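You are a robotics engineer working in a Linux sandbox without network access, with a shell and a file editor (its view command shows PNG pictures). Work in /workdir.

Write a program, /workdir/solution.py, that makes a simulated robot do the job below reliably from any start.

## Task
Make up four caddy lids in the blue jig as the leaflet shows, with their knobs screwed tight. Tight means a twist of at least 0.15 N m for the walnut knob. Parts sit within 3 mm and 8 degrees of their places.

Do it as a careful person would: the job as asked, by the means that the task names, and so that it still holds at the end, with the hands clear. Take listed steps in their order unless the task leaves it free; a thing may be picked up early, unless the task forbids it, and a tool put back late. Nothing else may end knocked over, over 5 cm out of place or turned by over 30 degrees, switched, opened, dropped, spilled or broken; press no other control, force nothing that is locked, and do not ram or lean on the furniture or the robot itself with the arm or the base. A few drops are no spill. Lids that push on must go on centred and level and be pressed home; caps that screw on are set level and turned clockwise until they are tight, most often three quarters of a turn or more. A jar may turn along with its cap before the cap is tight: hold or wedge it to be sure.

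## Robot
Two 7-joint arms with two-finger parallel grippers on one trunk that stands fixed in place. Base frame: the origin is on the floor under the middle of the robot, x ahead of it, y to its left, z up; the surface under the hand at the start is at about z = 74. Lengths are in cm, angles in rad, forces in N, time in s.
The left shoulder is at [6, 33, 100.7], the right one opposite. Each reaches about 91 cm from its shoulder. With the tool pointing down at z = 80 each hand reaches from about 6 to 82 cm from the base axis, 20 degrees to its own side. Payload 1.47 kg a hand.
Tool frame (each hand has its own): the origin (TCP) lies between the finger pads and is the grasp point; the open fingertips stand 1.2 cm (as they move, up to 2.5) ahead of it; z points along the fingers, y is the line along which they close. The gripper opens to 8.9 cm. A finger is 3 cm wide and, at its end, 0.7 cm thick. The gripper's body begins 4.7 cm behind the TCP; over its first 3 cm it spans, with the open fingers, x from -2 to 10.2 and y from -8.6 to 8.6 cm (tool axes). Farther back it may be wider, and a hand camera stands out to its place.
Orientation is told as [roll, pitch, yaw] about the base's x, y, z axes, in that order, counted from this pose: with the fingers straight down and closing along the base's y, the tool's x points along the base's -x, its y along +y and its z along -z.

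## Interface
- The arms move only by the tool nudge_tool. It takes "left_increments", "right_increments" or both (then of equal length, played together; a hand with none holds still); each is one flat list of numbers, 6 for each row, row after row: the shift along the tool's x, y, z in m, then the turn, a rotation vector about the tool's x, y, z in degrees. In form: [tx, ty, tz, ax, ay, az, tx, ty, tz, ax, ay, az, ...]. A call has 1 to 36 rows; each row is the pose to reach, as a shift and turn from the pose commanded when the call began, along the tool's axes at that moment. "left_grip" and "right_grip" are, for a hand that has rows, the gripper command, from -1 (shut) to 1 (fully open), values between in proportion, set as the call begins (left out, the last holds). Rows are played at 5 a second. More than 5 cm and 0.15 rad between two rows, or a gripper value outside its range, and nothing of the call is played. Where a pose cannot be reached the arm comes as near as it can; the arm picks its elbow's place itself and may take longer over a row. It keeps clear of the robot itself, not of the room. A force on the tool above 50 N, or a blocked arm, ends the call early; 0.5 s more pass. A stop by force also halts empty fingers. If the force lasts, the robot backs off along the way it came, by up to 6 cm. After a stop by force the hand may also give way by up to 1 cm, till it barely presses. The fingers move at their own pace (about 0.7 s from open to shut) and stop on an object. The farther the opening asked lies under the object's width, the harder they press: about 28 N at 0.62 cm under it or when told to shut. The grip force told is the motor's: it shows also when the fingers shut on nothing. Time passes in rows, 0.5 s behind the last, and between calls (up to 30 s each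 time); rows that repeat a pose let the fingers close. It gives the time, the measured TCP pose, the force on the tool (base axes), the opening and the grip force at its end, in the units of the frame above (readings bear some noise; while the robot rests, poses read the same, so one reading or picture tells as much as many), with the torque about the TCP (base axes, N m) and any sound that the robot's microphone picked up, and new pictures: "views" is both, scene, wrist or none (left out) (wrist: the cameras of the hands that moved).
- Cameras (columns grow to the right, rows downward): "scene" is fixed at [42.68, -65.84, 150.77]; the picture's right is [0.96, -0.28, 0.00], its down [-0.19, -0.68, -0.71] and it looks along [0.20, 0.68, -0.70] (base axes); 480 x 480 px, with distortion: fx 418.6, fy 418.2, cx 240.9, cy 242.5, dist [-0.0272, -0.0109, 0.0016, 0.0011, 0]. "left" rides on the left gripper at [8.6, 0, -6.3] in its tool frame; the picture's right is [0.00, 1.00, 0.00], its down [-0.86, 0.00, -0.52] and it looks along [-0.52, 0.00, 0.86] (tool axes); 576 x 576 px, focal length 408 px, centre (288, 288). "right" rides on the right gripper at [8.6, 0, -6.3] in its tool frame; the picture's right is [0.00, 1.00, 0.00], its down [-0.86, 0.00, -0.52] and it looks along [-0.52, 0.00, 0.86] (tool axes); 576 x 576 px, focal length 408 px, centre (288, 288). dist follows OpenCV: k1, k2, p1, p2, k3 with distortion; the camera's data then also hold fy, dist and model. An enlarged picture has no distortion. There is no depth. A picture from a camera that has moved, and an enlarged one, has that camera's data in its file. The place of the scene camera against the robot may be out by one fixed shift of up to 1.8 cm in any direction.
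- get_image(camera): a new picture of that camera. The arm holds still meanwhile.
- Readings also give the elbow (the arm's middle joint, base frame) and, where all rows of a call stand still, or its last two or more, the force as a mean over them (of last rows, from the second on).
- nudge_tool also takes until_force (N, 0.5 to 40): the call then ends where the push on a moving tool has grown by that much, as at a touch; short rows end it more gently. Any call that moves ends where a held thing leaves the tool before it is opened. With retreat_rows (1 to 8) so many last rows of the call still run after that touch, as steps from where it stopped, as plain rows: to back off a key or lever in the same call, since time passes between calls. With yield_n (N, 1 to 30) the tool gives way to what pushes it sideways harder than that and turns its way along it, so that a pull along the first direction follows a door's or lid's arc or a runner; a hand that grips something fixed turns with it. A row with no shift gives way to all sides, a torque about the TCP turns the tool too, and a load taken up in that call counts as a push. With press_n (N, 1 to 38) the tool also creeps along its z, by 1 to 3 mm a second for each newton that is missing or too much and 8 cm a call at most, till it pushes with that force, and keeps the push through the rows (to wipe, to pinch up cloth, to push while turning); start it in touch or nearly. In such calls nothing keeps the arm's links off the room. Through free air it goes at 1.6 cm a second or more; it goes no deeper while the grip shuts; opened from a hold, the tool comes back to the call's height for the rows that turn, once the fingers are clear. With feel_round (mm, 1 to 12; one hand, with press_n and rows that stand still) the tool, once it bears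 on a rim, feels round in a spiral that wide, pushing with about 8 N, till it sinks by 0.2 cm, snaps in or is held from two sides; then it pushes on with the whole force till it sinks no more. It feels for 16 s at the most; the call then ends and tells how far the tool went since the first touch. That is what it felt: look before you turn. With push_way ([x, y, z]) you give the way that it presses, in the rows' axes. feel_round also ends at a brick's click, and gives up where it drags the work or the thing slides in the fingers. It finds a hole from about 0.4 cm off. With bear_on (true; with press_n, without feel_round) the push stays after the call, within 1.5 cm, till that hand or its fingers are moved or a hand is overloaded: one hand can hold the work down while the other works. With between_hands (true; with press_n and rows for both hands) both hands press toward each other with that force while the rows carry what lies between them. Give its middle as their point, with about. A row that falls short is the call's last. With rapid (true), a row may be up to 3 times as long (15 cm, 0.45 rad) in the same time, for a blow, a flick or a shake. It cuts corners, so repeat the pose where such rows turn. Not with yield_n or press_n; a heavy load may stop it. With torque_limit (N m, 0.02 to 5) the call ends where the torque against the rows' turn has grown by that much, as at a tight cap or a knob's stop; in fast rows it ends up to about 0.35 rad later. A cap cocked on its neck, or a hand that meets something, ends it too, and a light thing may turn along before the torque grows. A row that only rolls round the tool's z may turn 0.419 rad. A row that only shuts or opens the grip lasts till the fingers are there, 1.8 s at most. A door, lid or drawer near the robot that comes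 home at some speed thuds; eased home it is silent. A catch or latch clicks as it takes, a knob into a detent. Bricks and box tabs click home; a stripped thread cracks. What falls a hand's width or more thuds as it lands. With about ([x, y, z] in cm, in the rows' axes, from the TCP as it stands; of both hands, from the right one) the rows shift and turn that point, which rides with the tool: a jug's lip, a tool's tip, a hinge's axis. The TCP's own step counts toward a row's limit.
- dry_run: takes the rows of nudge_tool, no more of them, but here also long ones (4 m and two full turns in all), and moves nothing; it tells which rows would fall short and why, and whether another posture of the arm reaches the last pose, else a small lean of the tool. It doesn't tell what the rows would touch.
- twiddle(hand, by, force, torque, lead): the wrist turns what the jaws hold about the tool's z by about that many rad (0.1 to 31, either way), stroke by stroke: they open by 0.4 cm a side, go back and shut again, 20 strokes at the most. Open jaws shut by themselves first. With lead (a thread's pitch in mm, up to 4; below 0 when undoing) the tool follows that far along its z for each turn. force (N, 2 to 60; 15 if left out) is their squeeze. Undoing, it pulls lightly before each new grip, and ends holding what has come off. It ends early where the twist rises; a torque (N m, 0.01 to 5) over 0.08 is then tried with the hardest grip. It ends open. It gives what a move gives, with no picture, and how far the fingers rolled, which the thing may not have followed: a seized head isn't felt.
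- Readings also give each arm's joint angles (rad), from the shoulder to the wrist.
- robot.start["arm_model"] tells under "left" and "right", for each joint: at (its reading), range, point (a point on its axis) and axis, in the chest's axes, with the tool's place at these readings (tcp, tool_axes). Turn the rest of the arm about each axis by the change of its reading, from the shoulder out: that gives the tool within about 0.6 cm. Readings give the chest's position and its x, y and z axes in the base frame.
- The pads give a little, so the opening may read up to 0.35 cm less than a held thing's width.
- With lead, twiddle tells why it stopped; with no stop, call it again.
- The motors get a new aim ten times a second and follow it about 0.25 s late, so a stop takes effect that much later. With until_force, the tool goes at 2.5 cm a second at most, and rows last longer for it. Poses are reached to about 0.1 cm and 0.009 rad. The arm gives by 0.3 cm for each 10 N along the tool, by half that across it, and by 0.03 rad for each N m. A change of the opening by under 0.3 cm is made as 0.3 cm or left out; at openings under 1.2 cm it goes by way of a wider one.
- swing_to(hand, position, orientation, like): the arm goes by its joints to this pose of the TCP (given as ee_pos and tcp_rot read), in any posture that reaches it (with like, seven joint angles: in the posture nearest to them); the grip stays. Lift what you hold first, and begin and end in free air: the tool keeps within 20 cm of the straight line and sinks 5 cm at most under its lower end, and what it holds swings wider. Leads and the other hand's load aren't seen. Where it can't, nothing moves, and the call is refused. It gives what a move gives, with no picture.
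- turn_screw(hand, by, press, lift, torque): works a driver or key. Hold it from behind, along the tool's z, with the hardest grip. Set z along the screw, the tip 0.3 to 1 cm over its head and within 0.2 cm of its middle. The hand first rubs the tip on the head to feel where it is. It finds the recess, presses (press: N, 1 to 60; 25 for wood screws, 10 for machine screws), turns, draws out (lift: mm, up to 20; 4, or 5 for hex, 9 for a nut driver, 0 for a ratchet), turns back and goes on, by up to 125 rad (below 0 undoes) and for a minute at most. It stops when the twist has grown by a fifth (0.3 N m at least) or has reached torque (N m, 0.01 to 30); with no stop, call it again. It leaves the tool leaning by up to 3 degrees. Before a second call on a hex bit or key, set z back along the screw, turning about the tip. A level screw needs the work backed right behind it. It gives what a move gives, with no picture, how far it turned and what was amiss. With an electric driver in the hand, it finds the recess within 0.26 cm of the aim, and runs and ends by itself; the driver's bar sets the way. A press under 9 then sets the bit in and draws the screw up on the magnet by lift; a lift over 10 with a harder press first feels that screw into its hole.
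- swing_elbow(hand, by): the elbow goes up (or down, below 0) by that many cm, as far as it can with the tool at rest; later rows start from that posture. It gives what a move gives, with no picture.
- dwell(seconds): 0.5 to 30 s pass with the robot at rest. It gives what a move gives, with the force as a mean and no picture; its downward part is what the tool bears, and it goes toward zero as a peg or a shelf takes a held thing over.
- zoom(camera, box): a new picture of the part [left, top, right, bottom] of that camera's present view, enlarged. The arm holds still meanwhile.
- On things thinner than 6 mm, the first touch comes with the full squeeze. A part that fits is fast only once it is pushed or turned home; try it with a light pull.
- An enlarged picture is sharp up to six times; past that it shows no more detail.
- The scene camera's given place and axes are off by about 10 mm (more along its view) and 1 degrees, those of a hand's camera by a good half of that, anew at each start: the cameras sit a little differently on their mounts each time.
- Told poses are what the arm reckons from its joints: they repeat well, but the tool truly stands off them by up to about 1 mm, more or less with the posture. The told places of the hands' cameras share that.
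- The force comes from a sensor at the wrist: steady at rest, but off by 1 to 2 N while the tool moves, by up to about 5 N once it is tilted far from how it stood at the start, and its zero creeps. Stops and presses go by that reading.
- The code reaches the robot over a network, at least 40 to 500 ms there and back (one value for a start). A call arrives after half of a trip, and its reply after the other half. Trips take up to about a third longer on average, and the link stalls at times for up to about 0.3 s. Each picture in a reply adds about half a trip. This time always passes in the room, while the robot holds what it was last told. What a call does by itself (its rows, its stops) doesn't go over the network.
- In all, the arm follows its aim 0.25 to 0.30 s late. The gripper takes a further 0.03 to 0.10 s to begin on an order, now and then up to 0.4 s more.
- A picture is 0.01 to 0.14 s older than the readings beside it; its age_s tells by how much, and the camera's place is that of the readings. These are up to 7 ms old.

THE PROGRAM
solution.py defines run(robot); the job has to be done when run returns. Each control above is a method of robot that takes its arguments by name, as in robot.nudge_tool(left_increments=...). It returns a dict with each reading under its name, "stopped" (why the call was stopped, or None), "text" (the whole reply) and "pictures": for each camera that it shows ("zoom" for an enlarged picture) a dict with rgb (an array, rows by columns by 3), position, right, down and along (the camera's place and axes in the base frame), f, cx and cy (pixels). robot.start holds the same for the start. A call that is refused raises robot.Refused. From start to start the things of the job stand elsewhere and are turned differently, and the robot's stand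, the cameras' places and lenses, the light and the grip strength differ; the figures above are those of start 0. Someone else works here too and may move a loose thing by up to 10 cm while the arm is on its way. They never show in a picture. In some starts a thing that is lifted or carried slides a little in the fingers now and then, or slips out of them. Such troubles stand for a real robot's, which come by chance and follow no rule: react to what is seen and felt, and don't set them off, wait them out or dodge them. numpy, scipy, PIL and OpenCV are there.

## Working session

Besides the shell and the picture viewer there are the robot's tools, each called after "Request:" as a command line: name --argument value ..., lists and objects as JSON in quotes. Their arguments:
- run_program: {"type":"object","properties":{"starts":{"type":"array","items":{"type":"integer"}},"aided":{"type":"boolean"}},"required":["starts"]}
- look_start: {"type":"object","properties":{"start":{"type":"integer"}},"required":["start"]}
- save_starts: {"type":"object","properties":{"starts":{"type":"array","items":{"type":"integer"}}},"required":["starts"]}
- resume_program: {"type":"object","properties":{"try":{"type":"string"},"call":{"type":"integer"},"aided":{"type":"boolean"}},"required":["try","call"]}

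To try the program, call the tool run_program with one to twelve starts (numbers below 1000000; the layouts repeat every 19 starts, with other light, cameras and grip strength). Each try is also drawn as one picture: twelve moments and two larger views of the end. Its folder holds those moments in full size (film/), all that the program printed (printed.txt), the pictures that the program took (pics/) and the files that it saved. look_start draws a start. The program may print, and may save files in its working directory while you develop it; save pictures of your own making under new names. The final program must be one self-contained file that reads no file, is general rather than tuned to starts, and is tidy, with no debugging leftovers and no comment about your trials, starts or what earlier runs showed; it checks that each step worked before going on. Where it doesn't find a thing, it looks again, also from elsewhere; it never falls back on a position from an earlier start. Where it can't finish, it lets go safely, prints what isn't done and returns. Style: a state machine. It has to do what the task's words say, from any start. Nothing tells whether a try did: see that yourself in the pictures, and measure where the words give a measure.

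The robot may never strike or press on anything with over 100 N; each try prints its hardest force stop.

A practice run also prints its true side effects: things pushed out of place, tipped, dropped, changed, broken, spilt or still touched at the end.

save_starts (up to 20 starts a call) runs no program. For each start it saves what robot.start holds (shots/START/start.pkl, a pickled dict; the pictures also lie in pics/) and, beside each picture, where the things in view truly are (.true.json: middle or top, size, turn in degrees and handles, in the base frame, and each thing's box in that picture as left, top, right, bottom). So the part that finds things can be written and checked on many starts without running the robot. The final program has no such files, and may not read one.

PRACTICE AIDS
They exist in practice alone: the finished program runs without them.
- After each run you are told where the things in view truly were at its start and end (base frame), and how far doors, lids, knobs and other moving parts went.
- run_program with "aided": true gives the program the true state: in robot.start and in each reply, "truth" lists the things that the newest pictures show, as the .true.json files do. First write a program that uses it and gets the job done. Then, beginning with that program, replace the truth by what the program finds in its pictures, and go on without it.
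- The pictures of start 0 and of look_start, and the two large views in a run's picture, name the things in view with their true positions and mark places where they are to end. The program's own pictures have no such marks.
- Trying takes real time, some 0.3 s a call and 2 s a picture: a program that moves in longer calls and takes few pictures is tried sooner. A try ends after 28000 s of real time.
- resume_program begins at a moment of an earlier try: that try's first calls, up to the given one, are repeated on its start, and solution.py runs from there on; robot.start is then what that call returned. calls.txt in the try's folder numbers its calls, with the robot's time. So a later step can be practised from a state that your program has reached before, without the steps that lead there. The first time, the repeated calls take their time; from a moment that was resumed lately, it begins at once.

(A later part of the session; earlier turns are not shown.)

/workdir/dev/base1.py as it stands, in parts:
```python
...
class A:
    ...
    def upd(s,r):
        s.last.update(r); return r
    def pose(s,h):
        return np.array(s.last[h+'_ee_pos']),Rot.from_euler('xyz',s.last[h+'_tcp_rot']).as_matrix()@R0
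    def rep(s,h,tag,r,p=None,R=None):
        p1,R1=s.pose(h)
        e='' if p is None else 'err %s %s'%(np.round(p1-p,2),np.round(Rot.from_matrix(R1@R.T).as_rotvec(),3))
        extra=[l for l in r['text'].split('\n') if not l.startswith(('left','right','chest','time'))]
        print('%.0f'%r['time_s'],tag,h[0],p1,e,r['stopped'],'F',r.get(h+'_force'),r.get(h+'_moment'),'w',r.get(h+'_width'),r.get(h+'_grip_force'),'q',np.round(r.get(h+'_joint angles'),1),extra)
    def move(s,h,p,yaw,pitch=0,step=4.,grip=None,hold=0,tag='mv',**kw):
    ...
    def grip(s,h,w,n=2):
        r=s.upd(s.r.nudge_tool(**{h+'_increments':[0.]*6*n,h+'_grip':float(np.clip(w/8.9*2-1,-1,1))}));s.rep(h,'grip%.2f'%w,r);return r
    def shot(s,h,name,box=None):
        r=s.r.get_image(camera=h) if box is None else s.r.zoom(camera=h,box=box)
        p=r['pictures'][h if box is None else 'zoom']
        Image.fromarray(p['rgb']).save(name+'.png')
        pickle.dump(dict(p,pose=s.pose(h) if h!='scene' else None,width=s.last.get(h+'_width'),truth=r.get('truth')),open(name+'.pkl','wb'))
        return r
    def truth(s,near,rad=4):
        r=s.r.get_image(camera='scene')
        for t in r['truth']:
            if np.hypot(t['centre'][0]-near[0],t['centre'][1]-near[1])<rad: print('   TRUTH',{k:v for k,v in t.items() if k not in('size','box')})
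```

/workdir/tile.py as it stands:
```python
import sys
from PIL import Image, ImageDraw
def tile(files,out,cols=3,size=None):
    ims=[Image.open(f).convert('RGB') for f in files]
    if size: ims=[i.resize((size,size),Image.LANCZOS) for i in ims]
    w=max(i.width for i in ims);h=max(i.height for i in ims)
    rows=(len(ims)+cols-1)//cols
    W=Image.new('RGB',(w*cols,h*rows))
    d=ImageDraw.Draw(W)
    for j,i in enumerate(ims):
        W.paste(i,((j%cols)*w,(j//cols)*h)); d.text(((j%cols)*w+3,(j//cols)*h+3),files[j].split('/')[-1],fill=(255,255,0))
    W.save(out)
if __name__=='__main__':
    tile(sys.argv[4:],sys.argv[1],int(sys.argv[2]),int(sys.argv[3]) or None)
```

Request:
run_program --starts '[4]' --aided true

```text
start 4: the program ran to its end; ended at 135 s after 113 calls; force stops 0; side effects: lids knob is still touched; picture: runs/004_start4/film.png
truly, at the start (base frame, cm): lid core middle [37.7, 26.1, 75.8], turned -20.0 degrees; lid seal middle [54.2, 34.9, 75.7], turned -96.0 degrees; bamboo top middle [51.6, -12.3, 74.6], turned -83.0 degrees; lid core middle [73.6, 13.6, 75.8], turned -152.0 degrees; lid seal middle [53.3, 25.9, 75.7], turned -96.0 degrees; bamboo top middle [43.2, 3.2, 74.6], turned -171.0 degrees; lid core middle [72.7, 26.8, 75.8], turned 83.0 degrees; lid seal middle [62.1, 34.1, 75.7], turned -96.0 degrees; bamboo top middle [40.3, -10.0, 74.6], turned -38.0 degrees; lid core middle [53.4, 44.4, 75.8], turned 162.0 degrees; lid seal middle [61.2, 25.1, 75.7], turned -96.0 degrees; bamboo top middle [64.1, -16.1, 74.6], turned 103.0 degrees; walnut knob middle [70.3, 2.4, 75.3], turned 59.0 degrees; walnut knob middle [74.3, -18.0, 75.3], turned -179.0 degrees; walnut knob middle [45.1, 10.3,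 75.3], turned 16.0 degrees; walnut knob middle [53.3, -32.0, 75.3], turned -83.0 degrees
truly, at the end (base frame, cm): lid core middle [37.7, 26.1, 75.8], turned -20.0 degrees; lid seal middle [54.2, 34.9, 75.7], turned -96.0 degrees; bamboo top middle [53.3, 10.9, 77.3], turned -90.0 degrees; lid core middle [73.6, 13.6, 75.8], turned -152.0 degrees; lid seal middle [53.3, 10.8, 76.5], turned -90.0 degrees; bamboo top middle [43.2, 3.2, 74.6], turned -171.0 degrees; lid core middle [72.7, 26.8, 75.8], turned 83.0 degrees; bamboo top middle [40.3, -10.0, 74.6], turned -38.0 degrees; lid core middle [53.3, 10.8, 76.7], turned 90.0 degrees; lid seal middle [61.2, 25.1, 75.7], turned -96.0 degrees; bamboo top middle [64.1, -16.1, 74.6], turned 103.0 degrees; walnut knob middle [70.3, 2.4, 75.3], turned 59.0 degrees; walnut knob middle [74.3, -18.0, 75.3], turned -179.0 degrees; walnut knob middle [45.1, 10.3, 75.3], turned 16.0 degrees; walnut knob middle [53.3, 10.8, 79.8], turned -24.0 degrees; seal board middle [57.7, 30.0, 74.7], turned -96.0 degrees
1  1.2 -2.4] []
117 mv r [ 53.1  -32.    87.54] err [-0.2   0.    0.09] [ 0.002 -0.004 -0.002] None F [0.1, 0.2, -0.3] [-0.02, 0.01, -0.01] w 5.0 0.1 q [ 0.3  0.1 -0.3  2.2  0.   0.8 -2.1] []
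119 mv r [ 53.36 -32.07  81.44] err [ 0.06 -0.07 -0.01] [-0.005 -0.001 -0.004] None F [0.2, 0.0, -0.1] [0.0, 0.03, 0.01] w 5.0 0.1 q [ 0.3  0.3 -0.2  2.2  0.1  0.7 -2.1] []
121 mv r [ 53.26 -31.91  77.49] err [-0.04  0.09  0.04] [ 0.004 -0.003 -0.002] None F [0.2, -0.2, -0.6] [0.04, 0.05, 0.0] w 5.0 0.1 q [ 0.3  0.3 -0.3  2.2  0.2  0.6 -2.2] []
122 mv r [ 53.33 -32.03  77.48] err [ 0.03 -0.03  0.03] [-0.005  0.001  0.005] None F [0.1, 0.1, -0.3] [-0.01, 0.02, 0.0] w 5.0 0.1 q [ 0.3  0.3 -0.3  2.2  0.2  0.6 -2.2] []
124 grip1.90 r [ 53.35 -32.01  77.49]  None F [0.3, -0.2, 2.2] [0.02, 0.05, 0.01] w 2.59 17.0 q [ 0.3  0.3 -0.3  2.2  0.2  0.6 -2.2] []
126 mv r [ 53.23 -32.02  87.34] err [-0.07 -0.02 -0.11] [ 0.001  0.005 -0.004] None F [0.1, 0.1, -0.4] [0.0, 0.03, 0.0] w 2.59 16.7 q [ 0.3  0.1 -0.3  2.2  0.1  0.8 -2.1] []
129 mv r [53.26 10.77 91.42] err [ 0.06 -0.03  0.07] [0.004 0.002 0.001] None F [0.0, 0.0, -0.7] [0.01, 0.01, -0.01] w 2.59 16.4 q [ 0.7  0.7  0.1  1.3 -0.1  1.2 -2.4] []
130 mv r [53.14 10.84 84.38] err [-0.06  0.04  0.03] [-0.004 -0.005 -0.   ] None F [0.7, 0.2, 0.2] [-0.05, 0.12, 0.0] w 2.59 16.0 q [ 0.7  0.7  0.1  1.4 -0.   1.  -2.4] []
131 mv r [53.21 10.73 84.33] err [ 0.01 -0.07 -0.02] [ 0.     0.005 -0.002] None F [0.3, 0.0, -0.6] [-0.01, 0.04, -0.01] w 2.59 16.5 q [ 0.7  0.7  0.1  1.4 -0.   1.1 -2.4] []
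134 place 81.35 r [53.32 10.81 81.92] err [0.12 0.01 0.97] [ 0.     0.003 -0.002] stopped in row 12 (right hand): the force on the tool changed by as much as was asked; the commanded pose now lies on the row's line, as far along as the tool got F [0.1, -0.1, 0.4] [0.01, -0.01, -0.01] w 2.59 17.1 q [ 0.7  0.8  0.1  1.4 -0.1  1.  -2.4] ["stopped in row 12 (right hand): the force on the tool changed by as much as was asked; the commanded pose now lies on the row's line, as far along as the tool got"]
   TRUTH {'name': 'bamboo top', 'centre': [53.3, 10.9, 77.3], 'yaw': -90.0, 'tilt': 1, 'foot_top_z': [76.7, 78.0]}
   TRUTH {'name': 'lid seal', 'centre': [53.3, 10.8, 76.5], 'yaw': -90.0, 'tilt': 1, 'foot_top_z': [76.2, 76.8]}
   TRUTH {'name': 'lid core', 'centre': [53.3, 10.8, 76.7], 'yaw': 90.0, 'tilt': 1, 'foot_top_z': [74.8, 78.6]}
   TRUTH {'name': 'walnut knob', 'centre': [53.3, 10.8, 79.8], 'yaw': -24.0, 'tilt': 1, 'foot_top_z': [78.4, 81.1]}
```

```bash
cd /workdir/runs/004_start4; sed -e 's/stopped in row \([0-9]*\) ([a-z]* hand): the force on the tool changed by as much as was asked; the commanded pose now lies on the row.s line, as far along as the tool got/TOUCH\1/g' printed.txt | grep -v ' mv ' | cut -c1-200 | head -42; grep ' mv l' printed.txt | cut -c1-80 | head -14; python3 ../../tile.py /workdir/tmp/a.png 5 384 {core,seal,top}_{h4,h0,up,p3,done}.png knob_{h10,h4,up,p3,p0}.png
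```

```text
6 grip8.90 r [ 49.93 -41.99  77.95]  None F [0.0, -0.1, -0.2] [0.02, 0.01, 0.0] w 8.88 0.1 q [ 0.1  0.3 -0.3  2.3  0.2  0.6 -2.3] []
10 touch r [ 50.06 -42.    75.22] err [0.06 0.   1.22] [ 0.003  0.001 -0.005] TOUCH16 F [0.0, 0.1, 0.2] [-0.02, 0.01, 0.0] w 8.88 0.0 q [ 0.1  0.4 -0.3  2.3  0.2  0.5 -2.3] ["TOUCH16"]
13 grip7.00 r [ 50.   -42.04  77.27]  None F [0.0, 0.0, 0.0] [0.0, -0.01, 0.01] w 6.99 0.2 q [ 0.1  0.3 -0.3  2.3  0.2  0.5 -2.3] []
16 touch r [ 50.03 -42.04  75.89] err [ 0.03 -0.04  1.89] [-0.004  0.001  0.004] TOUCH10 F [-0.3, 0.0, 0.5] [0.02, -0.03, 0.01] w 6.99 0.1 q [ 0.1  0.3 -0.3  2.3  0.2  0.5 -2.3] ["TOUCH10"]
19 grip5.60 r [ 49.95 -42.05  77.27]  None F [-0.1, 0.0, -0.1] [0.0, -0.01, 0.0] w 5.59 0.0 q [ 0.1  0.3 -0.3  2.3  0.2  0.5 -2.3] []
21 touch r [ 50.   -41.96  76.18] err [0.   0.04 2.18] [ 0.003 -0.001 -0.004] TOUCH8 F [-0.1, 0.1, 0.8] [-0.02, 0.04, 0.0] w 5.59 0.7 q [ 0.1  0.3 -0.3  2.3  0.2  0.5 -2.3] ["TOUCH8"]
23 grip4.40 r [ 49.97 -42.1   77.35]  None F [0.1, 0.2, -0.3] [-0.03, 0.02, -0.01] w 4.4 0.0 q [ 0.1  0.3 -0.3  2.3  0.2  0.5 -2.3] []
26 touch r [ 50.02 -41.96  76.38] err [0.02 0.04 2.38] [-0.004  0.002  0.005] TOUCH7 F [-0.2, -0.1, 0.6] [0.01, 0.0, 0.0] w 4.4 0.0 q [ 0.1  0.3 -0.3  2.3  0.2  0.5 -2.3] ["TOUCH7"]
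28 grip2.60 r [ 49.94 -42.07  77.29]  None F [0.1, 0.1, -0.1] [-0.03, 0.03, 0.01] w 2.59 0.0 q [ 0.1  0.3 -0.3  2.3  0.2  0.5 -2.3] []
30 touch r [ 49.97 -42.04  76.5 ] err [-0.03 -0.04  2.5 ] [ 0.003 -0.001 -0.004] TOUCH6 F [0.1, 0.1, 0.5] [-0.01, 0.01, 0.01] w 2.59 0.0 q [ 0.1  0.3 -0.3  2.3  0.2  0.5 -2.3] ["TOUCH6"]
32 grip0.00 r [ 50.03 -41.97  77.28]  None F [-0.1, 0.1, -0.1] [-0.01, -0.01, 0.0] w 0.0 22.7 q [ 0.1  0.3 -0.3  2.3  0.2  0.5 -2.3] []
34 touch r [ 50.01 -42.05  76.43] err [ 0.01 -0.05  2.43] [-0.004  0.004  0.005] TOUCH7 F [0.1, 0.0, -0.2] [-0.01, 0.02, 0.0] w 0.0 22.3 q [ 0.1  0.3 -0.3  2.3  0.2  0.5 -2.3] ["TOUCH7"]
{8.9: np.float64(1.2199999999999989), 7: np.float64(1.8900000000000006), 5.6: np.float64(2.180000000000007), 4.4: np.float64(2.3799999999999955), 2.6: np.float64(2.5), 0: np.float64(2.430000000000007)
46 grip3.60 l [53.36 44.41 77.32]  None F [0.2, -0.1, 0.1] [-0.01, 0.02, 0.01] w 4.4 20.5 q [-1.3  0.8  1.1  2.1 -1.   0.9 -1.5] []
56 place 78.08 l [53.18 10.72 78.11] err [-0.02 -0.08  0.43] [-0.    -0.002 -0.003] TOUCH12 F [-0.1, 0.2, 0.8] [0.0, 0.02, 0.02] w 4.4 20.0 q [-0.6  1.   1.2  2.  -1.1  1.1 -2. ] ["TOUCH12"]
58 grip5.40 l [53.18 10.72 78.11]  None F [0.0, 0.0, 0.1] [0.0, 0.01, 0.0] w 5.4 0.0 q [-0.6  1.   1.2  2.  -1.1  1.1 -2. ] []
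   TRUTH {'name': 'lid core', 'centre': [53.2, 10.7, 76.6], 'yaw': 90.0, 'tilt': 0, 'foot_top_z': [74.8, 78.5]}
72 grip4.90 l [53.38 25.91 77.74]  None F [-0.3, -0.3, 0.2] [0.03, -0.05, 0.0] w 5.13 4.9 q [-0.7  0.5  0.8  2.2 -0.6  0.7  0.4] []
83 place 78.31 l [53.27 10.78 77.95] err [ 0.07 -0.02  0.04] [-0.002 -0.002  0.002] None F [0.8, -0.3, 2.3] [-0.04, 0.03, 0.0] w 5.08 4.2 q [-0.3  0.6  0.8  2.  -0.6  0.8  0.9] []
85 grip6.10 l [53.33 10.85 77.87]  None F [0.0, 0.0, -0.1] [-0.01, 0.0, 0.01] w 6.08 0.1 q [-0.3  0.6  0.8  2.  -0.6  0.8  0.9] []
   TRUTH {'name': 'lid seal', 'centre': [53.2, 10.8, 76.4], 'yaw': -90.0, 'tilt': 0, 'foot_top_z': [76.2, 76.7]}
   TRUTH {'name': 'lid core', 'centre': [53.2, 10.8, 76.6], 'yaw': 90.0, 'tilt': 0, 'foot_top_z': [74.8, 78.5]}
100 grip4.80 r [ 51.57 -12.3   76.47]  None F [0.2, 0.1, -0.1] [-0.02, 0.03, 0.01] w 5.59 21.1 q [ 0.4  0.4  0.   2.1  0.   0.6 -2.8] []
110 place 79.18 r [53.24 10.86 79.16] err [0.04 0.06 0.38] [0.002 0.    0.002] TOUCH12 F [0.2, 0.1, 0.4] [-0.01, 0.02, -0.01] w 5.59 20.8 q [ 0.7  0.8  0.1  1.4 -0.   0.9 -2.4] ["TOUCH12"]
112 grip6.60 r [53.24 10.86 79.15]  None F [0.1, 0.2, 0.0] [-0.03, 0.03, 0.0] w 6.59 0.0 q [ 0.7  0.8  0.1  1.4 -0.   0.9 -2.4] []
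   TRUTH {'name': 'bamboo top', 'centre': [53.2, 10.9, 77.3], 'yaw': -90.0, 'tilt': 0, 'foot_top_z': [76.7, 77.9]}
   TRUTH {'name': 'lid seal', 'centre': [53.2, 10.9, 76.4], 'yaw': -90.0, 'tilt': 0, 'foot_top_z': [76.2, 76.7]}
   TRUTH {'name': 'lid core', 'centre': [53.2, 10.8, 76.6], 'yaw': 90.0, 'tilt': 0, 'foot_top_z': [74.8, 78.5]}
124 grip1.90 r [ 53.35 -32.01  77.49]  None F [0.3, -0.2, 2.2] [0.02, 0.05, 0.01] w 2.59 17.0 q [ 0.3  0.3 -0.3  2.2  0.2  0.6 -2.2] []
134 place 81.35 r [53.32 10.81 81.92] err [0.12 0.01 0.97] [ 0.     0.003 -0.002] TOUCH12 F [0.1, -0.1, 0.4] [0.01, -0.01, -0.01] w 2.59 17.1 q [ 0.7  0.8  0.1  1.4 -0.1  1.  -2.4] ["TOUCH12"]
   TRUTH {'name': 'bamboo top', 'centre': [53.3, 10.9, 77.3], 'yaw': -90.0, 'tilt': 1, 'foot_top_z': [76.7, 78.0]}
   TRUTH {'name': 'lid seal', 'centre': [53.3, 10.8, 76.5], 'yaw': -90.0, 'tilt': 1, 'foot_top_z': [76.2, 76.8]}
   TRUTH {'name': 'lid core', 'centre': [53.3, 10.8, 76.7], 'yaw': 90.0, 'tilt': 1, 'foot_top_z': [74.8, 78.6]}
   TRUTH {'name': 'walnut knob', 'centre': [53.3, 10.8, 79.8], 'yaw': -24.0, 'tilt': 1, 'foot_top_z': [78.4, 81.1]}
40 mv l [53.44 44.43 87.32] err [0.04 0.03 0.04] [0.003 0.001 0.002] None F [0.4
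41 mv l [53.37 44.33 81.21] err [-0.03 -0.07 -0.07] [-0.003  0.003  0.   ] None 
43 mv l [53.41 44.46 77.3 ] err [0.01 0.06 0.02] [ 0.002 -0.003 -0.002] None F [
44 mv l [53.32 44.36 77.31] err [-0.08 -0.04  0.03] [ 0.002 -0.003  0.   ] None 
48 mv l [53.33 44.37 87.26] err [-0.07 -0.03 -0.02] [ 0.     0.    -0.002] None 
50 mv l [53.38 10.81 88.11] err [0.18 0.01 0.03] [-0.005 -0.004  0.005] None F [
52 mv l [53.1  10.78 81.12] err [-0.1  -0.02  0.04] [ 0.003  0.003 -0.005] None 
52 mv l [53.24 10.91 81.02] err [ 0.04  0.11 -0.06] [ 0.    -0.003  0.005] None 
59 mv l [53.23 10.84 84.13] err [0.05 0.12 0.02] [ 0.003  0.003 -0.003] None F [
61 mv l [53.17 10.69 90.12] err [-0.01 -0.03  0.01] [-0.002 -0.002  0.005] None 
66 mv l [53.32 25.87 87.6 ] err [ 0.02 -0.03 -0.01] [-0.003  0.005 -0.004] None 
68 mv l [53.27 25.88 81.54] err [-0.03 -0.02 -0.07] [0.    0.    0.002] None F [
70 mv l [53.28 25.95 77.59] err [-0.02  0.05 -0.02] [0.    0.    0.004] None F [
70 mv l [53.39 25.91 77.6 ] err [ 0.09  0.01 -0.01] [ 0.002 -0.002 -0.005] None 
```

View /workdir/tmp/a.png

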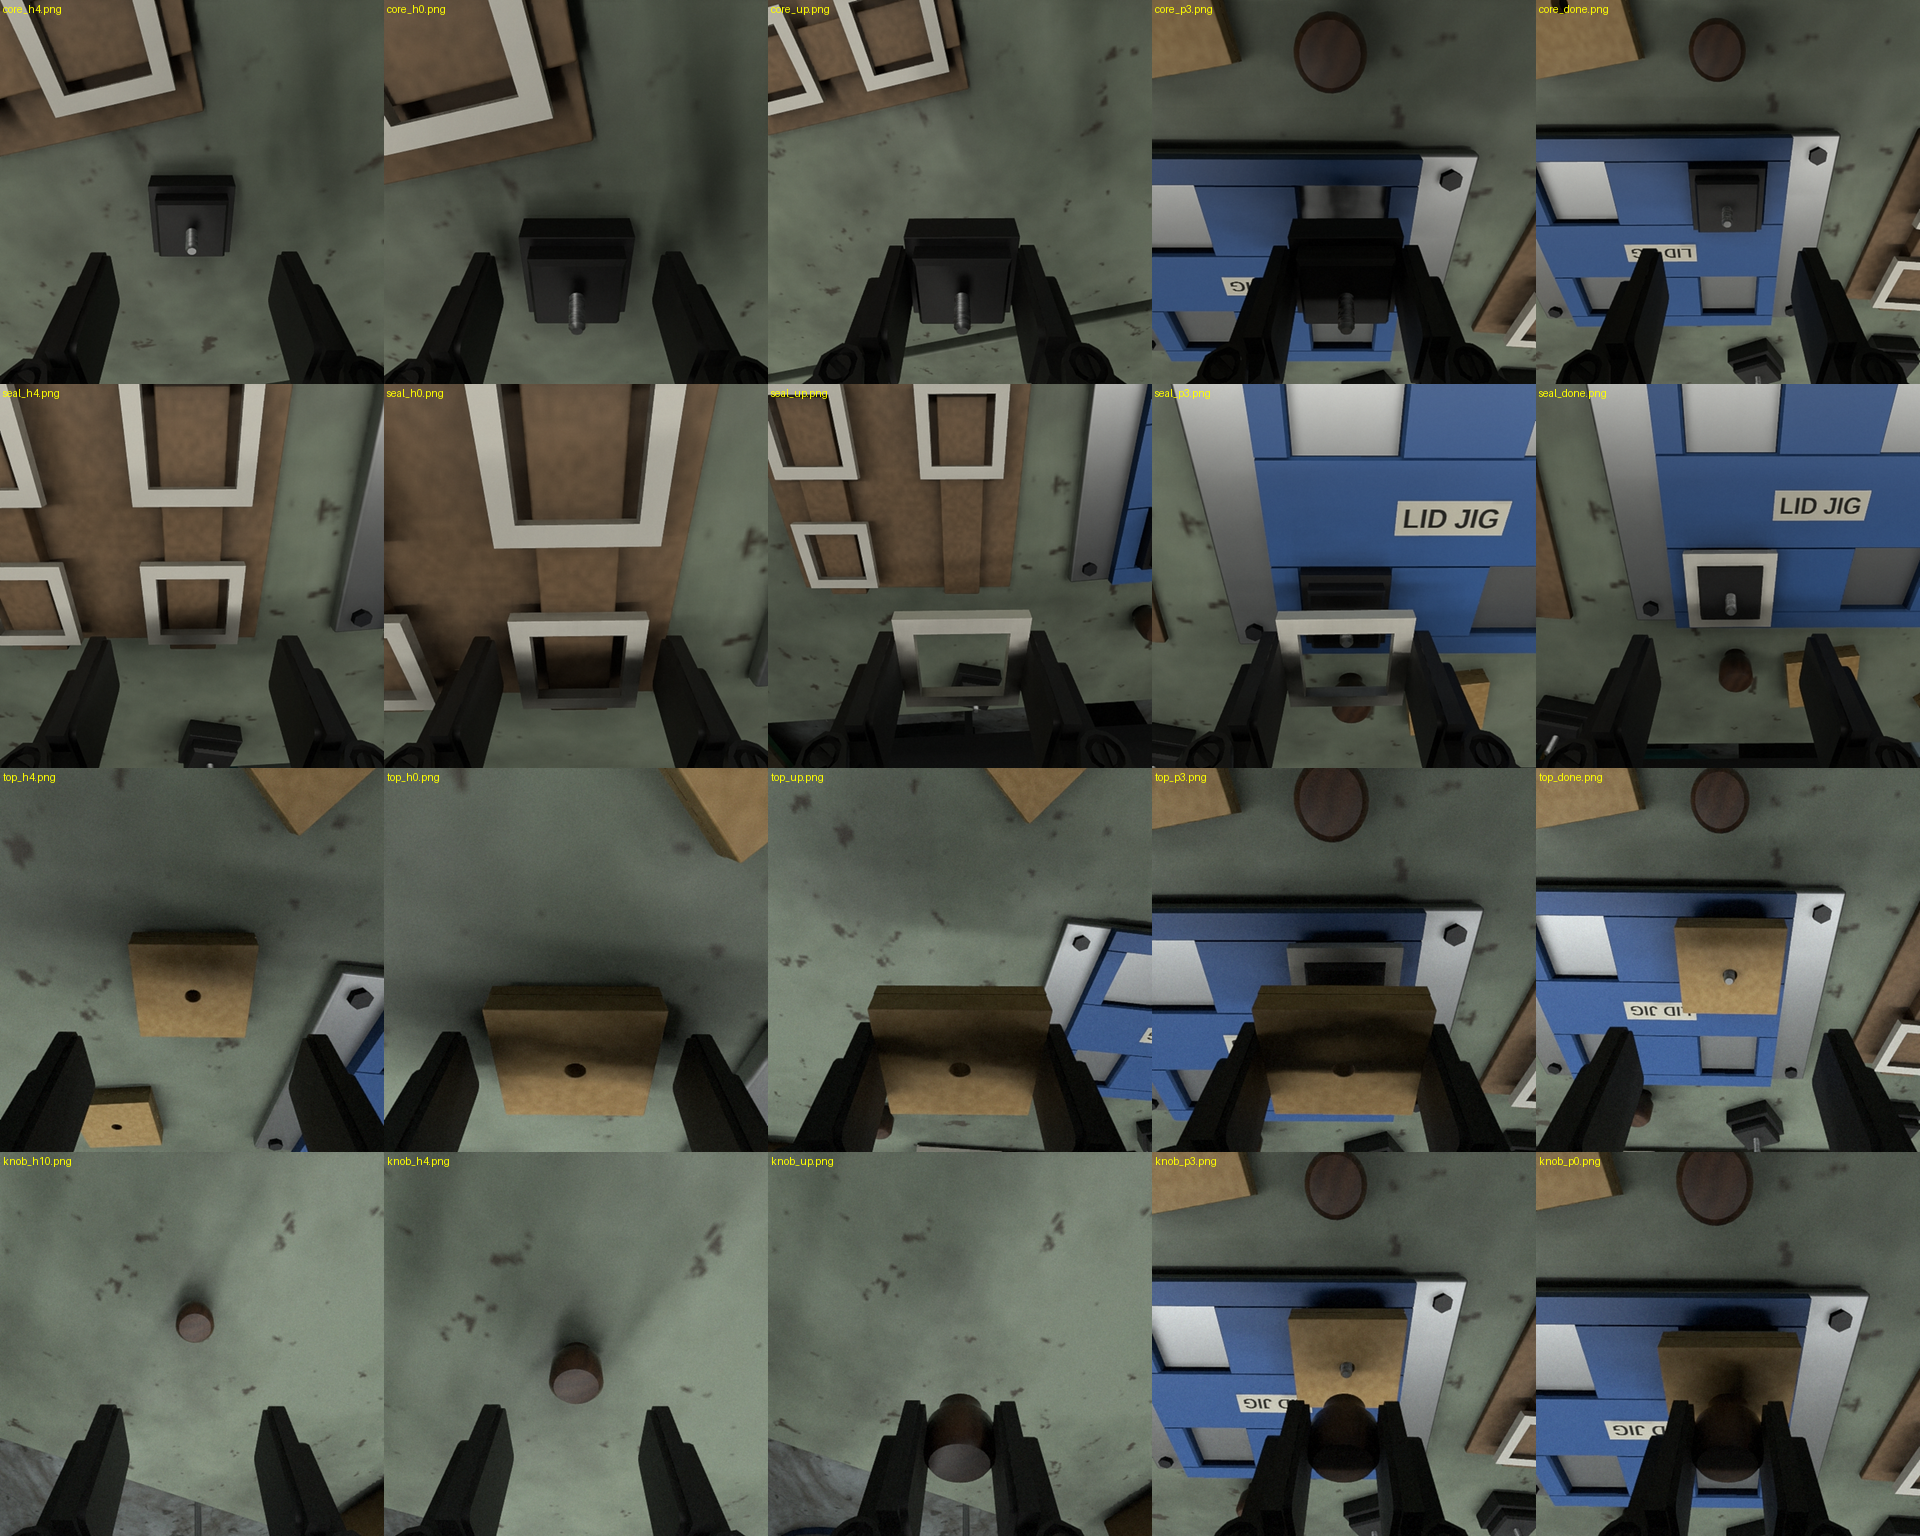

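```bash
cd /workdir; tail -4 runs/004_start4/calls.txt; cat dev/base1.py - > solution.py <<'E'
import time
def run(robot):
    a=A(robot);D=np.radians;h='right';P=[53.2,10.8]
    for by in [3.14,6.28,6.28,31,31]:
        r=a.upd(robot.twiddle(hand=h,by=by,force=15,torque=0.22,lead=1.0))
        a.rep(h,'tw',r);a.truth(P,1)
        print([k for k in r if not k.startswith(('left','right_','chest'))])
    a.shot(h,'end')
    a.move(h,a.pose(h)[0]+[0,0,8],0);a.shot(h,'end2')
E
```

```text
110 131.0 s get_image
111 134.2 s nudge_tool
112 134.3 s get_image
113 134.7 s get_image
```

Request:
resume_program --try "runs/004_start4" --call 111 --aided true

```text
start 4: the program ran to its end; ended at 304 s after 13 calls; force stops 0; side effects: none; picture: runs/005_start4/film.png
truly, at the start (base frame, cm): lid core middle [37.7, 26.1, 75.8], turned -20.0 degrees; lid seal middle [54.2, 34.9, 75.7], turned -96.0 degrees; bamboo top middle [51.6, -12.3, 74.6], turned -83.0 degrees; lid core middle [73.6, 13.6, 75.8], turned -152.0 degrees; lid seal middle [53.3, 25.9, 75.7], turned -96.0 degrees; bamboo top middle [43.2, 3.2, 74.6], turned -171.0 degrees; lid core middle [72.7, 26.8, 75.8], turned 83.0 degrees; lid seal middle [62.1, 34.1, 75.7], turned -96.0 degrees; bamboo top middle [40.3, -10.0, 74.6], turned -38.0 degrees; lid core middle [53.4, 44.4, 75.8], turned 162.0 degrees; lid seal middle [61.2, 25.1, 75.7], turned -96.0 degrees; bamboo top middle [64.1, -16.1, 74.6], turned 103.0 degrees; walnut knob middle [70.3, 2.4, 75.3], turned 59.0 degrees; walnut knob middle [74.3, -18.0, 75.3], turned -179.0 degrees; walnut knob middle [45.1, 10.3, 75.3], turned 16.0 degrees; walnut knob middle [53.3, -32.0, 75.3], turned -83.0 degrees
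truly, at the end (base frame, cm): lid core middle [37.7, 26.1, 75.8], turned -20.0 degrees; lid seal middle [54.2, 34.9, 75.7], turned -96.0 degrees; bamboo top middle [53.2, 10.8, 77.3], turned -90.0 degrees; lid core middle [73.6, 13.6, 75.8], turned -152.0 degrees; lid seal middle [53.2, 10.8, 76.4], turned -90.0 degrees; bamboo top middle [43.2, 3.2, 74.6], turned -171.0 degrees; lid core middle [72.7, 26.8, 75.8], turned 83.0 degrees; lid seal middle [62.1, 34.1, 75.7], turned -96.0 degrees; bamboo top middle [40.3, -10.0, 74.6], turned -38.0 degrees; lid core middle [53.2, 10.8, 76.6], turned 91.0 degrees; lid seal middle [61.2, 25.1, 75.7], turned -96.0 degrees; bamboo top middle [64.1, -16.1, 74.6], turned 103.0 degrees; walnut knob middle [70.3, 2.4, 75.3], turned 59.0 degrees; walnut knob middle [74.3, -18.0, 75.3], turned -179.0 degrees; walnut knob middle [45.1, 10.3, 75.3], turned 16.0 degrees; walnut knob middle [53.2, 10.8, 79.2], turned 116.0 degrees
w': 157.0, 'tilt': 0, 'foot_top_z': [78.3, 80.9]}
['stopped', 'text', 'time_s', 'fingers rolled', 'strokes', 'truth', 'pictures']
199 tw r [53.14 10.73 81.83]  None F [0.4, -0.1, -0.2] [0.0, 0.05, 0.0] w 3.89 0.0 q [0.7 0.7 0.  1.4 0.  1.  0.7] ['fingers rolled: 6.283', 'strokes: 4']
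   TRUTH {'name': 'bamboo top', 'centre': [53.2, 10.8, 77.3], 'yaw': -91.0, 'tilt': 0, 'foot_top_z': [76.7, 77.9]}
   TRUTH {'name': 'lid seal', 'centre': [53.2, 10.8, 76.4], 'yaw': -91.0, 'tilt': 0, 'foot_top_z': [76.2, 76.7]}
   TRUTH {'name': 'lid core', 'centre': [53.2, 10.8, 76.6], 'yaw': 89.0, 'tilt': 0, 'foot_top_z': [74.8, 78.5]}
   TRUTH {'name': 'walnut knob', 'centre': [53.2, 10.8, 79.5], 'yaw': 157.0, 'tilt': 0, 'foot_top_z': [78.2, 80.8]}
['stopped', 'text', 'time_s', 'fingers rolled', 'strokes', 'truth', 'pictures']
262 tw r [53.1  10.66 81.78]  None F [0.1, 0.0, -0.1] [0.0, 0.01, 0.0] w 3.89 0.1 q [ 1.   0.8 -0.4  1.4  0.3  1.   2.8] ['fingers rolled: 17.977', 'strokes: 7']
   TRUTH {'name': 'bamboo top', 'centre': [53.2, 10.8, 77.3], 'yaw': -91.0, 'tilt': 0, 'foot_top_z': [76.7, 77.9]}
   TRUTH {'name': 'lid seal', 'centre': [53.2, 10.8, 76.4], 'yaw': -91.0, 'tilt': 0, 'foot_top_z': [76.2, 76.7]}
   TRUTH {'name': 'lid core', 'centre': [53.2, 10.8, 76.6], 'yaw': 89.0, 'tilt': 0, 'foot_top_z': [74.8, 78.5]}
   TRUTH {'name': 'walnut knob', 'centre': [53.2, 10.8, 79.2], 'yaw': -150.0, 'tilt': 0, 'foot_top_z': [77.9, 80.5]}
['stopped', 'text', 'time_s', 'fingers rolled', 'strokes', 'truth', 'pictures']
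299 tw r [53.15 10.7  81.84]  the twist at the wrist rose to the torque asked for F [0.1, 0.0, 0.0] [0.0, 0.03, -0.01] w 3.83 0.1 q [ 0.6  0.7  0.2  1.4 -0.1  1.   0.2] ['fingers rolled: 3.194', 'strokes: 4', 'stopped: the twist at the wrist rose to the torque asked for']
   TRUTH {'name': 'bamboo top', 'centre': [53.2, 10.8, 77.3], 'yaw': -90.0, 'tilt': 0, 'foot_top_z': [76.7, 77.9]}
   TRUTH {'name': 'lid seal', 'centre': [53.2, 10.8, 76.4], 'yaw': -90.0, 'tilt': 0, 'foot_top_z': [76.2, 76.7]}
   TRUTH {'name': 'lid core', 'centre': [53.2, 10.8, 76.6], 'yaw': 91.0, 'tilt': 0, 'foot_top_z': [74.8, 78.5]}
   TRUTH {'name': 'walnut knob', 'centre': [53.2, 10.8, 79.2], 'yaw': 116.0, 'tilt': 0, 'foot_top_z': [77.9, 80.5]}
['stopped', 'text', 'time_s', 'fingers rolled', 'strokes', 'truth', 'pictures']
304 mv r [53.17 10.67 89.8 ] err [ 0.02 -0.03 -0.04] [0.005 0.002 0.002] None F [0.1, 0.1, -0.1] [-0.01, 0.03, -0.01] w 3.83 0.2 q [ 0.3  0.8  0.7  1.3 -0.5  1.2 -2.2] []
```

```bash
cd /workdir/runs/005_start4; grep -v "bamboo\|seal\|core" printed.txt | cut -c1-220 | head -8; cat calls.txt | tail -14
```

```text
143 tw r [53.19 10.81 81.84]  None F [0.2, 0.0, -0.3] [0.0, 0.03, -0.01] w 3.83 0.0 q [ 0.9  0.8 -0.2  1.4  0.2  1.   0.6] ['fingers rolled: 3.142', 'strokes: 2']
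   TRUTH {'name': 'walnut knob', 'centre': [53.2, 10.8, 79.7], 'yaw': 157.0, 'tilt': 0, 'foot_top_z': [78.4, 81.0]}
['stopped', 'text', 'time_s', 'fingers rolled', 'strokes', 'truth', 'pictures']
171 tw r [53.17 10.76 81.85]  None F [0.1, -0.1, -0.3] [0.02, 0.01, 0.0] w 3.83 0.1 q [ 0.8  0.7 -0.1  1.4  0.1  1.   0.7] ['fingers rolled: 6.283', 'strokes: 4']
   TRUTH {'name': 'walnut knob', 'centre': [53.2, 10.8, 79.6], 'yaw': 157.0, 'tilt': 0, 'foot_top_z': [78.3, 80.9]}
['stopped', 'text', 'time_s', 'fingers rolled', 'strokes', 'truth', 'pictures']
199 tw r [53.14 10.73 81.83]  None F [0.4, -0.1, -0.2] [0.0, 0.05, 0.0] w 3.89 0.0 q [0.7 0.7 0.  1.4 0.  1.  0.7] ['fingers rolled: 6.283', 'strokes: 4']
   TRUTH {'name': 'walnut knob', 'centre': [53.2, 10.8, 79.5], 'yaw': 157.0, 'tilt': 0, 'foot_top_z': [78.2, 80.8]}
111 134.2 s nudge_tool
112 142.8 s twiddle
113 142.9 s get_image
114 171.1 s twiddle
115 171.3 s get_image
116 199.3 s twiddle
117 199.4 s get_image
118 262.0 s twiddle
119 262.1 s get_image
120 298.6 s twiddle
121 298.7 s get_image
122 298.9 s get_image
123 303.8 s nudge_tool
124 303.9 s get_image
```

```bash
cd /workdir; cat dev/base1.py - > solution.py <<'E'
def run(robot):
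    a=A(robot);D=np.radians;h='right';P=[53.2,10.8]
    def knob():
        r=robot.get_image(camera='scene')
        print('    ',[(t['name'][-4:],t['centre'],t['yaw'],t['tilt']) for t in r['truth'] if abs(t['centre'][0]-53.2)+abs(t['centre'][1]-10.8)<2 and t['name'] in('walnut knob','lid core')])
    a.move(h,[53.2,10.8,81.4],D(-20));knob()
    a.grip(h,0,4)
    for k in range(22):
        r=a.upd(robot.nudge_tool(right_increments=[0,0,0,0,0,5, 0,0,0,0,0,10, 0,0,0,0,0,10, 0,0,0,0,0,10]))
        print(k,round(np.degrees(r['right_tcp_rot'][2])),r['right_moment'],r['right_force'],r['right_grip_force'],r['stopped'],[l for l in r['text'].split('\n') if not l.startswith(('left','right','chest','time'))])
        if k%3==2: knob()
    a.grip(h,4);knob()
E
```

```text
(no output)
```

Request:
resume_program --try "runs/005_start4" --call 118 --aided true

```text
start 4: the program ran to its end; ended at 308 s after 35 calls; force stops 0; side effects: none; picture: runs/006_start4/film.png
truly, at the start (base frame, cm): lid core middle [37.7, 26.1, 75.8], turned -20.0 degrees; lid seal middle [54.2, 34.9, 75.7], turned -96.0 degrees; bamboo top middle [51.6, -12.3, 74.6], turned -83.0 degrees; lid core middle [73.6, 13.6, 75.8], turned -152.0 degrees; lid seal middle [53.3, 25.9, 75.7], turned -96.0 degrees; bamboo top middle [43.2, 3.2, 74.6], turned -171.0 degrees; lid core middle [72.7, 26.8, 75.8], turned 83.0 degrees; lid seal middle [62.1, 34.1, 75.7], turned -96.0 degrees; bamboo top middle [40.3, -10.0, 74.6], turned -38.0 degrees; lid core middle [53.4, 44.4, 75.8], turned 162.0 degrees; lid seal middle [61.2, 25.1, 75.7], turned -96.0 degrees; bamboo top middle [64.1, -16.1, 74.6], turned 103.0 degrees; walnut knob middle [70.3, 2.4, 75.3], turned 59.0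 degrees; walnut knob middle [74.3, -18.0, 75.3], turned -179.0 degrees; walnut knob middle [45.1, 10.3, 75.3], turned 16.0 degrees; walnut knob middle [53.3, -32.0, 75.3], turned -83.0 degrees
truly, at the end (base frame, cm): lid core middle [37.7, 26.1, 75.8], turned -20.0 degrees; lid seal middle [54.2, 34.9, 75.7], turned -96.0 degrees; bamboo top middle [53.2, 10.8, 77.3], turned -93.0 degrees; lid core middle [73.6, 13.6, 75.8], turned -152.0 degrees; lid seal middle [53.2, 10.8, 76.4], turned -92.0 degrees; bamboo top middle [43.2, 3.2, 74.6], turned -171.0 degrees; lid core middle [72.7, 26.8, 75.8], turned 83.0 degrees; bamboo top middle [40.3, -10.0, 74.6], turned -38.0 degrees; lid core middle [53.2, 10.8, 76.6], turned 89.0 degrees; lid seal middle [61.2, 25.1, 75.7], turned -96.0 degrees; bamboo top middle [64.1, -16.1, 74.6], turned 103.0 degrees; walnut knob middle [70.3, 2.4, 75.3], turned 59.0 degrees; walnut knob middle [74.3, -18.0, 75.3], turned -179.0 degrees; walnut knob middle [45.1, 10.3, 75.3], turned 16.0 degrees; walnut knob middle [53.2, 10.8, 79.2], turned 120.0 degrees; seal board middle [57.7, 30.0, 74.7], turned -96.0 degrees
271 mv r [53.18 10.84 81.44] err [-0.02  0.04  0.04] [-0.003  0.005  0.004] None F [0.1, 0.0, 0.0] [0.0, 0.02, -0.01] w 3.89 0.1 q [ 0.3  0.8  0.6  1.4 -0.5  1.1 -1.8] []
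     [('core', [53.2, 10.8, 76.6], 89.0, 0), ('knob', [53.2, 10.8, 79.2], -150.0, 0)]
273 grip0.00 r [53.21 10.8  81.45]  None F [0.3, 0.1, 0.2] [-0.01, 0.03, 0.0] w 2.59 28.2 q [ 0.3  0.8  0.6  1.4 -0.5  1.1 -1.8] []
0 -30 [0.02, 0.05, 0.05] [0.2, 0.1, -0.1] 28.2 None []
1 -40 [0.03, 0.04, 0.03] [0.4, 0.0, 0.0] 27.7 None []
2 -50 [0.02, 0.0, 0.05] [0.2, 0.1, -0.1] 28.2 None []
     [('core', [53.2, 10.8, 76.6], 89.0, 0), ('knob', [53.2, 10.8, 79.2], -180.0, 0)]
3 -60 [-0.02, 0.04, 0.07] [0.2, 0.1, 0.0] 27.9 None []
4 -69 [0.02, 0.03, 0.08] [0.0, 0.9, -0.2] 28.0 None []
5 -79 [-0.01, 0.02, 0.09] [0.1, 0.0, -0.1] 28.4 None []
     [('core', [53.2, 10.8, 76.7], 89.0, 0), ('knob', [53.2, 10.8, 79.2], 156.0, 0)]
6 -90 [0.02, -0.02, 0.13] [0.3, 0.3, -0.2] 27.7 None []
7 -99 [0.01, -0.01, 0.16] [0.4, 0.3, -0.1] 28.2 None []
8 -109 [-0.02, -0.02, 0.2] [0.2, 0.1, -0.1] 28.0 None []
     [('core', [53.2, 10.8, 76.7], 89.0, 0), ('knob', [53.2, 10.8, 79.2], 130.0, 0)]
9 -119 [-0.01, 0.02, 0.21] [0.3, 0.2, 0.0] 28.7 None []
10 -130 [-0.02, 0.03, 0.09] [-0.2, 0.1, 0.0] 28.1 None []
11 -139 [-0.01, 0.01, 0.21] [0.5, 0.2, -0.2] 27.6 None []
     [('core', [53.2, 10.8, 76.6], 89.0, 0), ('knob', [53.2, 10.8, 79.2], 122.0, 0)]
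12 -150 [-0.01, 0.04, 0.14] [0.6, 0.0, 0.0] 28.1 None []
13 -160 [-0.03, 0.03, 0.15] [0.2, -0.1, 0.0] 27.6 None []
14 -170 [0.0, 0.01, 0.17] [0.3, -0.1, -0.1] 27.9 None []
     [('core', [53.2, 10.8, 76.6], 89.0, 0), ('knob', [53.2, 10.8, 79.2], 121.0, 0)]
15 -180 [-0.01, -0.03, 0.09] [1.7, -0.7, -0.2] 27.5 None []
16 171 [0.0, 0.0, 0.21] [0.0, -0.4, 0.0] 27.6 None []
17 160 [-0.01, 0.01, 0.11] [0.5, -0.1, 0.0] 28.0 None []
     [('core', [53.2, 10.8, 76.7], 89.0, 0), ('knob', [53.2, 10.8, 79.2], 121.0, 0)]
18 151 [-0.01, 0.02, 0.22] [0.1, 0.0, 0.1] 27.8 None []
19 141 [0.02, 0.04, 0.16] [0.0, 0.2, 0.1] 27.3 None []
20 130 [-0.02, 0.03, 0.17] [0.4, -0.5, 0.0] 28.1 None []
     [('core', [53.2, 10.8, 76.7], 89.0, 0), ('knob', [53.2, 10.8, 79.2], 120.0, 0)]
21 120 [0.0, 0.03, 0.16] [0.2, -0.1, -0.1] 27.5 None []
308 grip4.00 r [53.21 10.8  81.39]  None F [0.1, 0.1, -0.1] [-0.02, 0.02, 0.0] w 3.97 0.0 q [ 0.8  0.8 -0.1  1.4  0.1  1.   1.7] []
     [('core', [53.2, 10.8, 76.6], 89.0, 0), ('knob', [53.2, 10.8, 79.2], 120.0, 0)]
```

```bash
cd /workdir/runs/006_start4; cut -c1-200 printed.txt
```

```text
271 mv r [53.18 10.84 81.44] err [-0.02  0.04  0.04] [-0.003  0.005  0.004] None F [0.1, 0.0, 0.0] [0.0, 0.02, -0.01] w 3.89 0.1 q [ 0.3  0.8  0.6  1.4 -0.5  1.1 -1.8] []
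     [('core', [53.2, 10.8, 76.6], 89.0, 0), ('knob', [53.2, 10.8, 79.2], -150.0, 0)]
273 grip0.00 r [53.21 10.8  81.45]  None F [0.3, 0.1, 0.2] [-0.01, 0.03, 0.0] w 2.59 28.2 q [ 0.3  0.8  0.6  1.4 -0.5  1.1 -1.8] []
0 -30 [0.02, 0.05, 0.05] [0.2, 0.1, -0.1] 28.2 None []
1 -40 [0.03, 0.04, 0.03] [0.4, 0.0, 0.0] 27.7 None []
2 -50 [0.02, 0.0, 0.05] [0.2, 0.1, -0.1] 28.2 None []
     [('core', [53.2, 10.8, 76.6], 89.0, 0), ('knob', [53.2, 10.8, 79.2], -180.0, 0)]
3 -60 [-0.02, 0.04, 0.07] [0.2, 0.1, 0.0] 27.9 None []
4 -69 [0.02, 0.03, 0.08] [0.0, 0.9, -0.2] 28.0 None []
5 -79 [-0.01, 0.02, 0.09] [0.1, 0.0, -0.1] 28.4 None []
     [('core', [53.2, 10.8, 76.7], 89.0, 0), ('knob', [53.2, 10.8, 79.2], 156.0, 0)]
6 -90 [0.02, -0.02, 0.13] [0.3, 0.3, -0.2] 27.7 None []
7 -99 [0.01, -0.01, 0.16] [0.4, 0.3, -0.1] 28.2 None []
8 -109 [-0.02, -0.02, 0.2] [0.2, 0.1, -0.1] 28.0 None []
     [('core', [53.2, 10.8, 76.7], 89.0, 0), ('knob', [53.2, 10.8, 79.2], 130.0, 0)]
9 -119 [-0.01, 0.02, 0.21] [0.3, 0.2, 0.0] 28.7 None []
10 -130 [-0.02, 0.03, 0.09] [-0.2, 0.1, 0.0] 28.1 None []
11 -139 [-0.01, 0.01, 0.21] [0.5, 0.2, -0.2] 27.6 None []
     [('core', [53.2, 10.8, 76.6], 89.0, 0), ('knob', [53.2, 10.8, 79.2], 122.0, 0)]
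12 -150 [-0.01, 0.04, 0.14] [0.6, 0.0, 0.0] 28.1 None []
13 -160 [-0.03, 0.03, 0.15] [0.2, -0.1, 0.0] 27.6 None []
14 -170 [0.0, 0.01, 0.17] [0.3, -0.1, -0.1] 27.9 None []
     [('core', [53.2, 10.8, 76.6], 89.0, 0), ('knob', [53.2, 10.8, 79.2], 121.0, 0)]
15 -180 [-0.01, -0.03, 0.09] [1.7, -0.7, -0.2] 27.5 None []
16 171 [0.0, 0.0, 0.21] [0.0, -0.4, 0.0] 27.6 None []
17 160 [-0.01, 0.01, 0.11] [0.5, -0.1, 0.0] 28.0 None []
     [('core', [53.2, 10.8, 76.7], 89.0, 0), ('knob', [53.2, 10.8, 79.2], 121.0, 0)]
18 151 [-0.01, 0.02, 0.22] [0.1, 0.0, 0.1] 27.8 None []
19 141 [0.02, 0.04, 0.16] [0.0, 0.2, 0.1] 27.3 None []
20 130 [-0.02, 0.03, 0.17] [0.4, -0.5, 0.0] 28.1 None []
     [('core', [53.2, 10.8, 76.7], 89.0, 0), ('knob', [53.2, 10.8, 79.2], 120.0, 0)]
21 120 [0.0, 0.03, 0.16] [0.2, -0.1, -0.1] 27.5 None []
308 grip4.00 r [53.21 10.8  81.39]  None F [0.1, 0.1, -0.1] [-0.02, 0.02, 0.0] w 3.97 0.0 q [ 0.8  0.8 -0.1  1.4  0.1  1.   1.7] []
     [('core', [53.2, 10.8, 76.6], 89.0, 0), ('knob', [53.2, 10.8, 79.2], 120.0, 0)]
```

```bash
cd /workdir; cat dev/base1.py - > solution.py <<'E'
def run(robot):
    a=A(robot);D=np.radians;h='right';P=[53.2,10.8]
    def knob():
        r=robot.get_image(camera='scene')
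        print('    ',[(t['name'][-4:],t['centre'],t['yaw'],t['tilt'],t['foot_top_z']) for t in r['truth'] if abs(t['centre'][0]-53.2)+abs(t['centre'][1]-10.8)<2 and t['name'] in('walnut knob','lid core')])
        return [t['foot_top_z'][0] for t in r['truth'] if abs(t['centre'][0]-53.2)+abs(t['centre'][1]-10.8)<2 and t['name'] in('lid core')]
    def n(rows,tag,**k):
        r=a.upd(robot.nudge_tool(right_increments=[float(x) for x in np.ravel(rows)],**k))
        print(tag,r['right_ee_pos'],r['right_force'],r['right_moment'],str(r['stopped'])[:30],[l[:90] for l in r['text'].split('\n') if not l.startswith(('left','right','chest','time','stopped'))])
    for off in [.45,.3,.2,.13,0]:
        print('OFF',off)
        a.move(h,[53.2,10.8-off,82.6],D(0))
        n([[0,0,.0005*k,0,0,0] for k in range(1,24)],'touch',until_force=3);knob()
        n([[0,0,.0007,0,0,0]]*3,'press');knob()
        n([[0,0,0,0,0,20*k] for k in range(1,5)]+[[0,0,0,0,0,80]]*2,'turn');knob()
        n([[0,0,-.001*k,0,0,0] for k in range(1,6)]+[[0,0,-.005,0,0,0]]*2,'lift');z=knob()
        if z and z[0]>74.95:
            n([[0,0,.001*k,0,0,0] for k in range(1,5)],'down')
            n([[0,0,0,0,0,-20*k] for k in range(1,6)],'unturn')
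            n([[0,0,-.001*k,0,0,0] for k in range(1,5)],'lift');z=knob()
            if z[0]>74.95: break
        n([[0,0,-.005,0,0,0]],'up')
E
```

```text
(no output)
```

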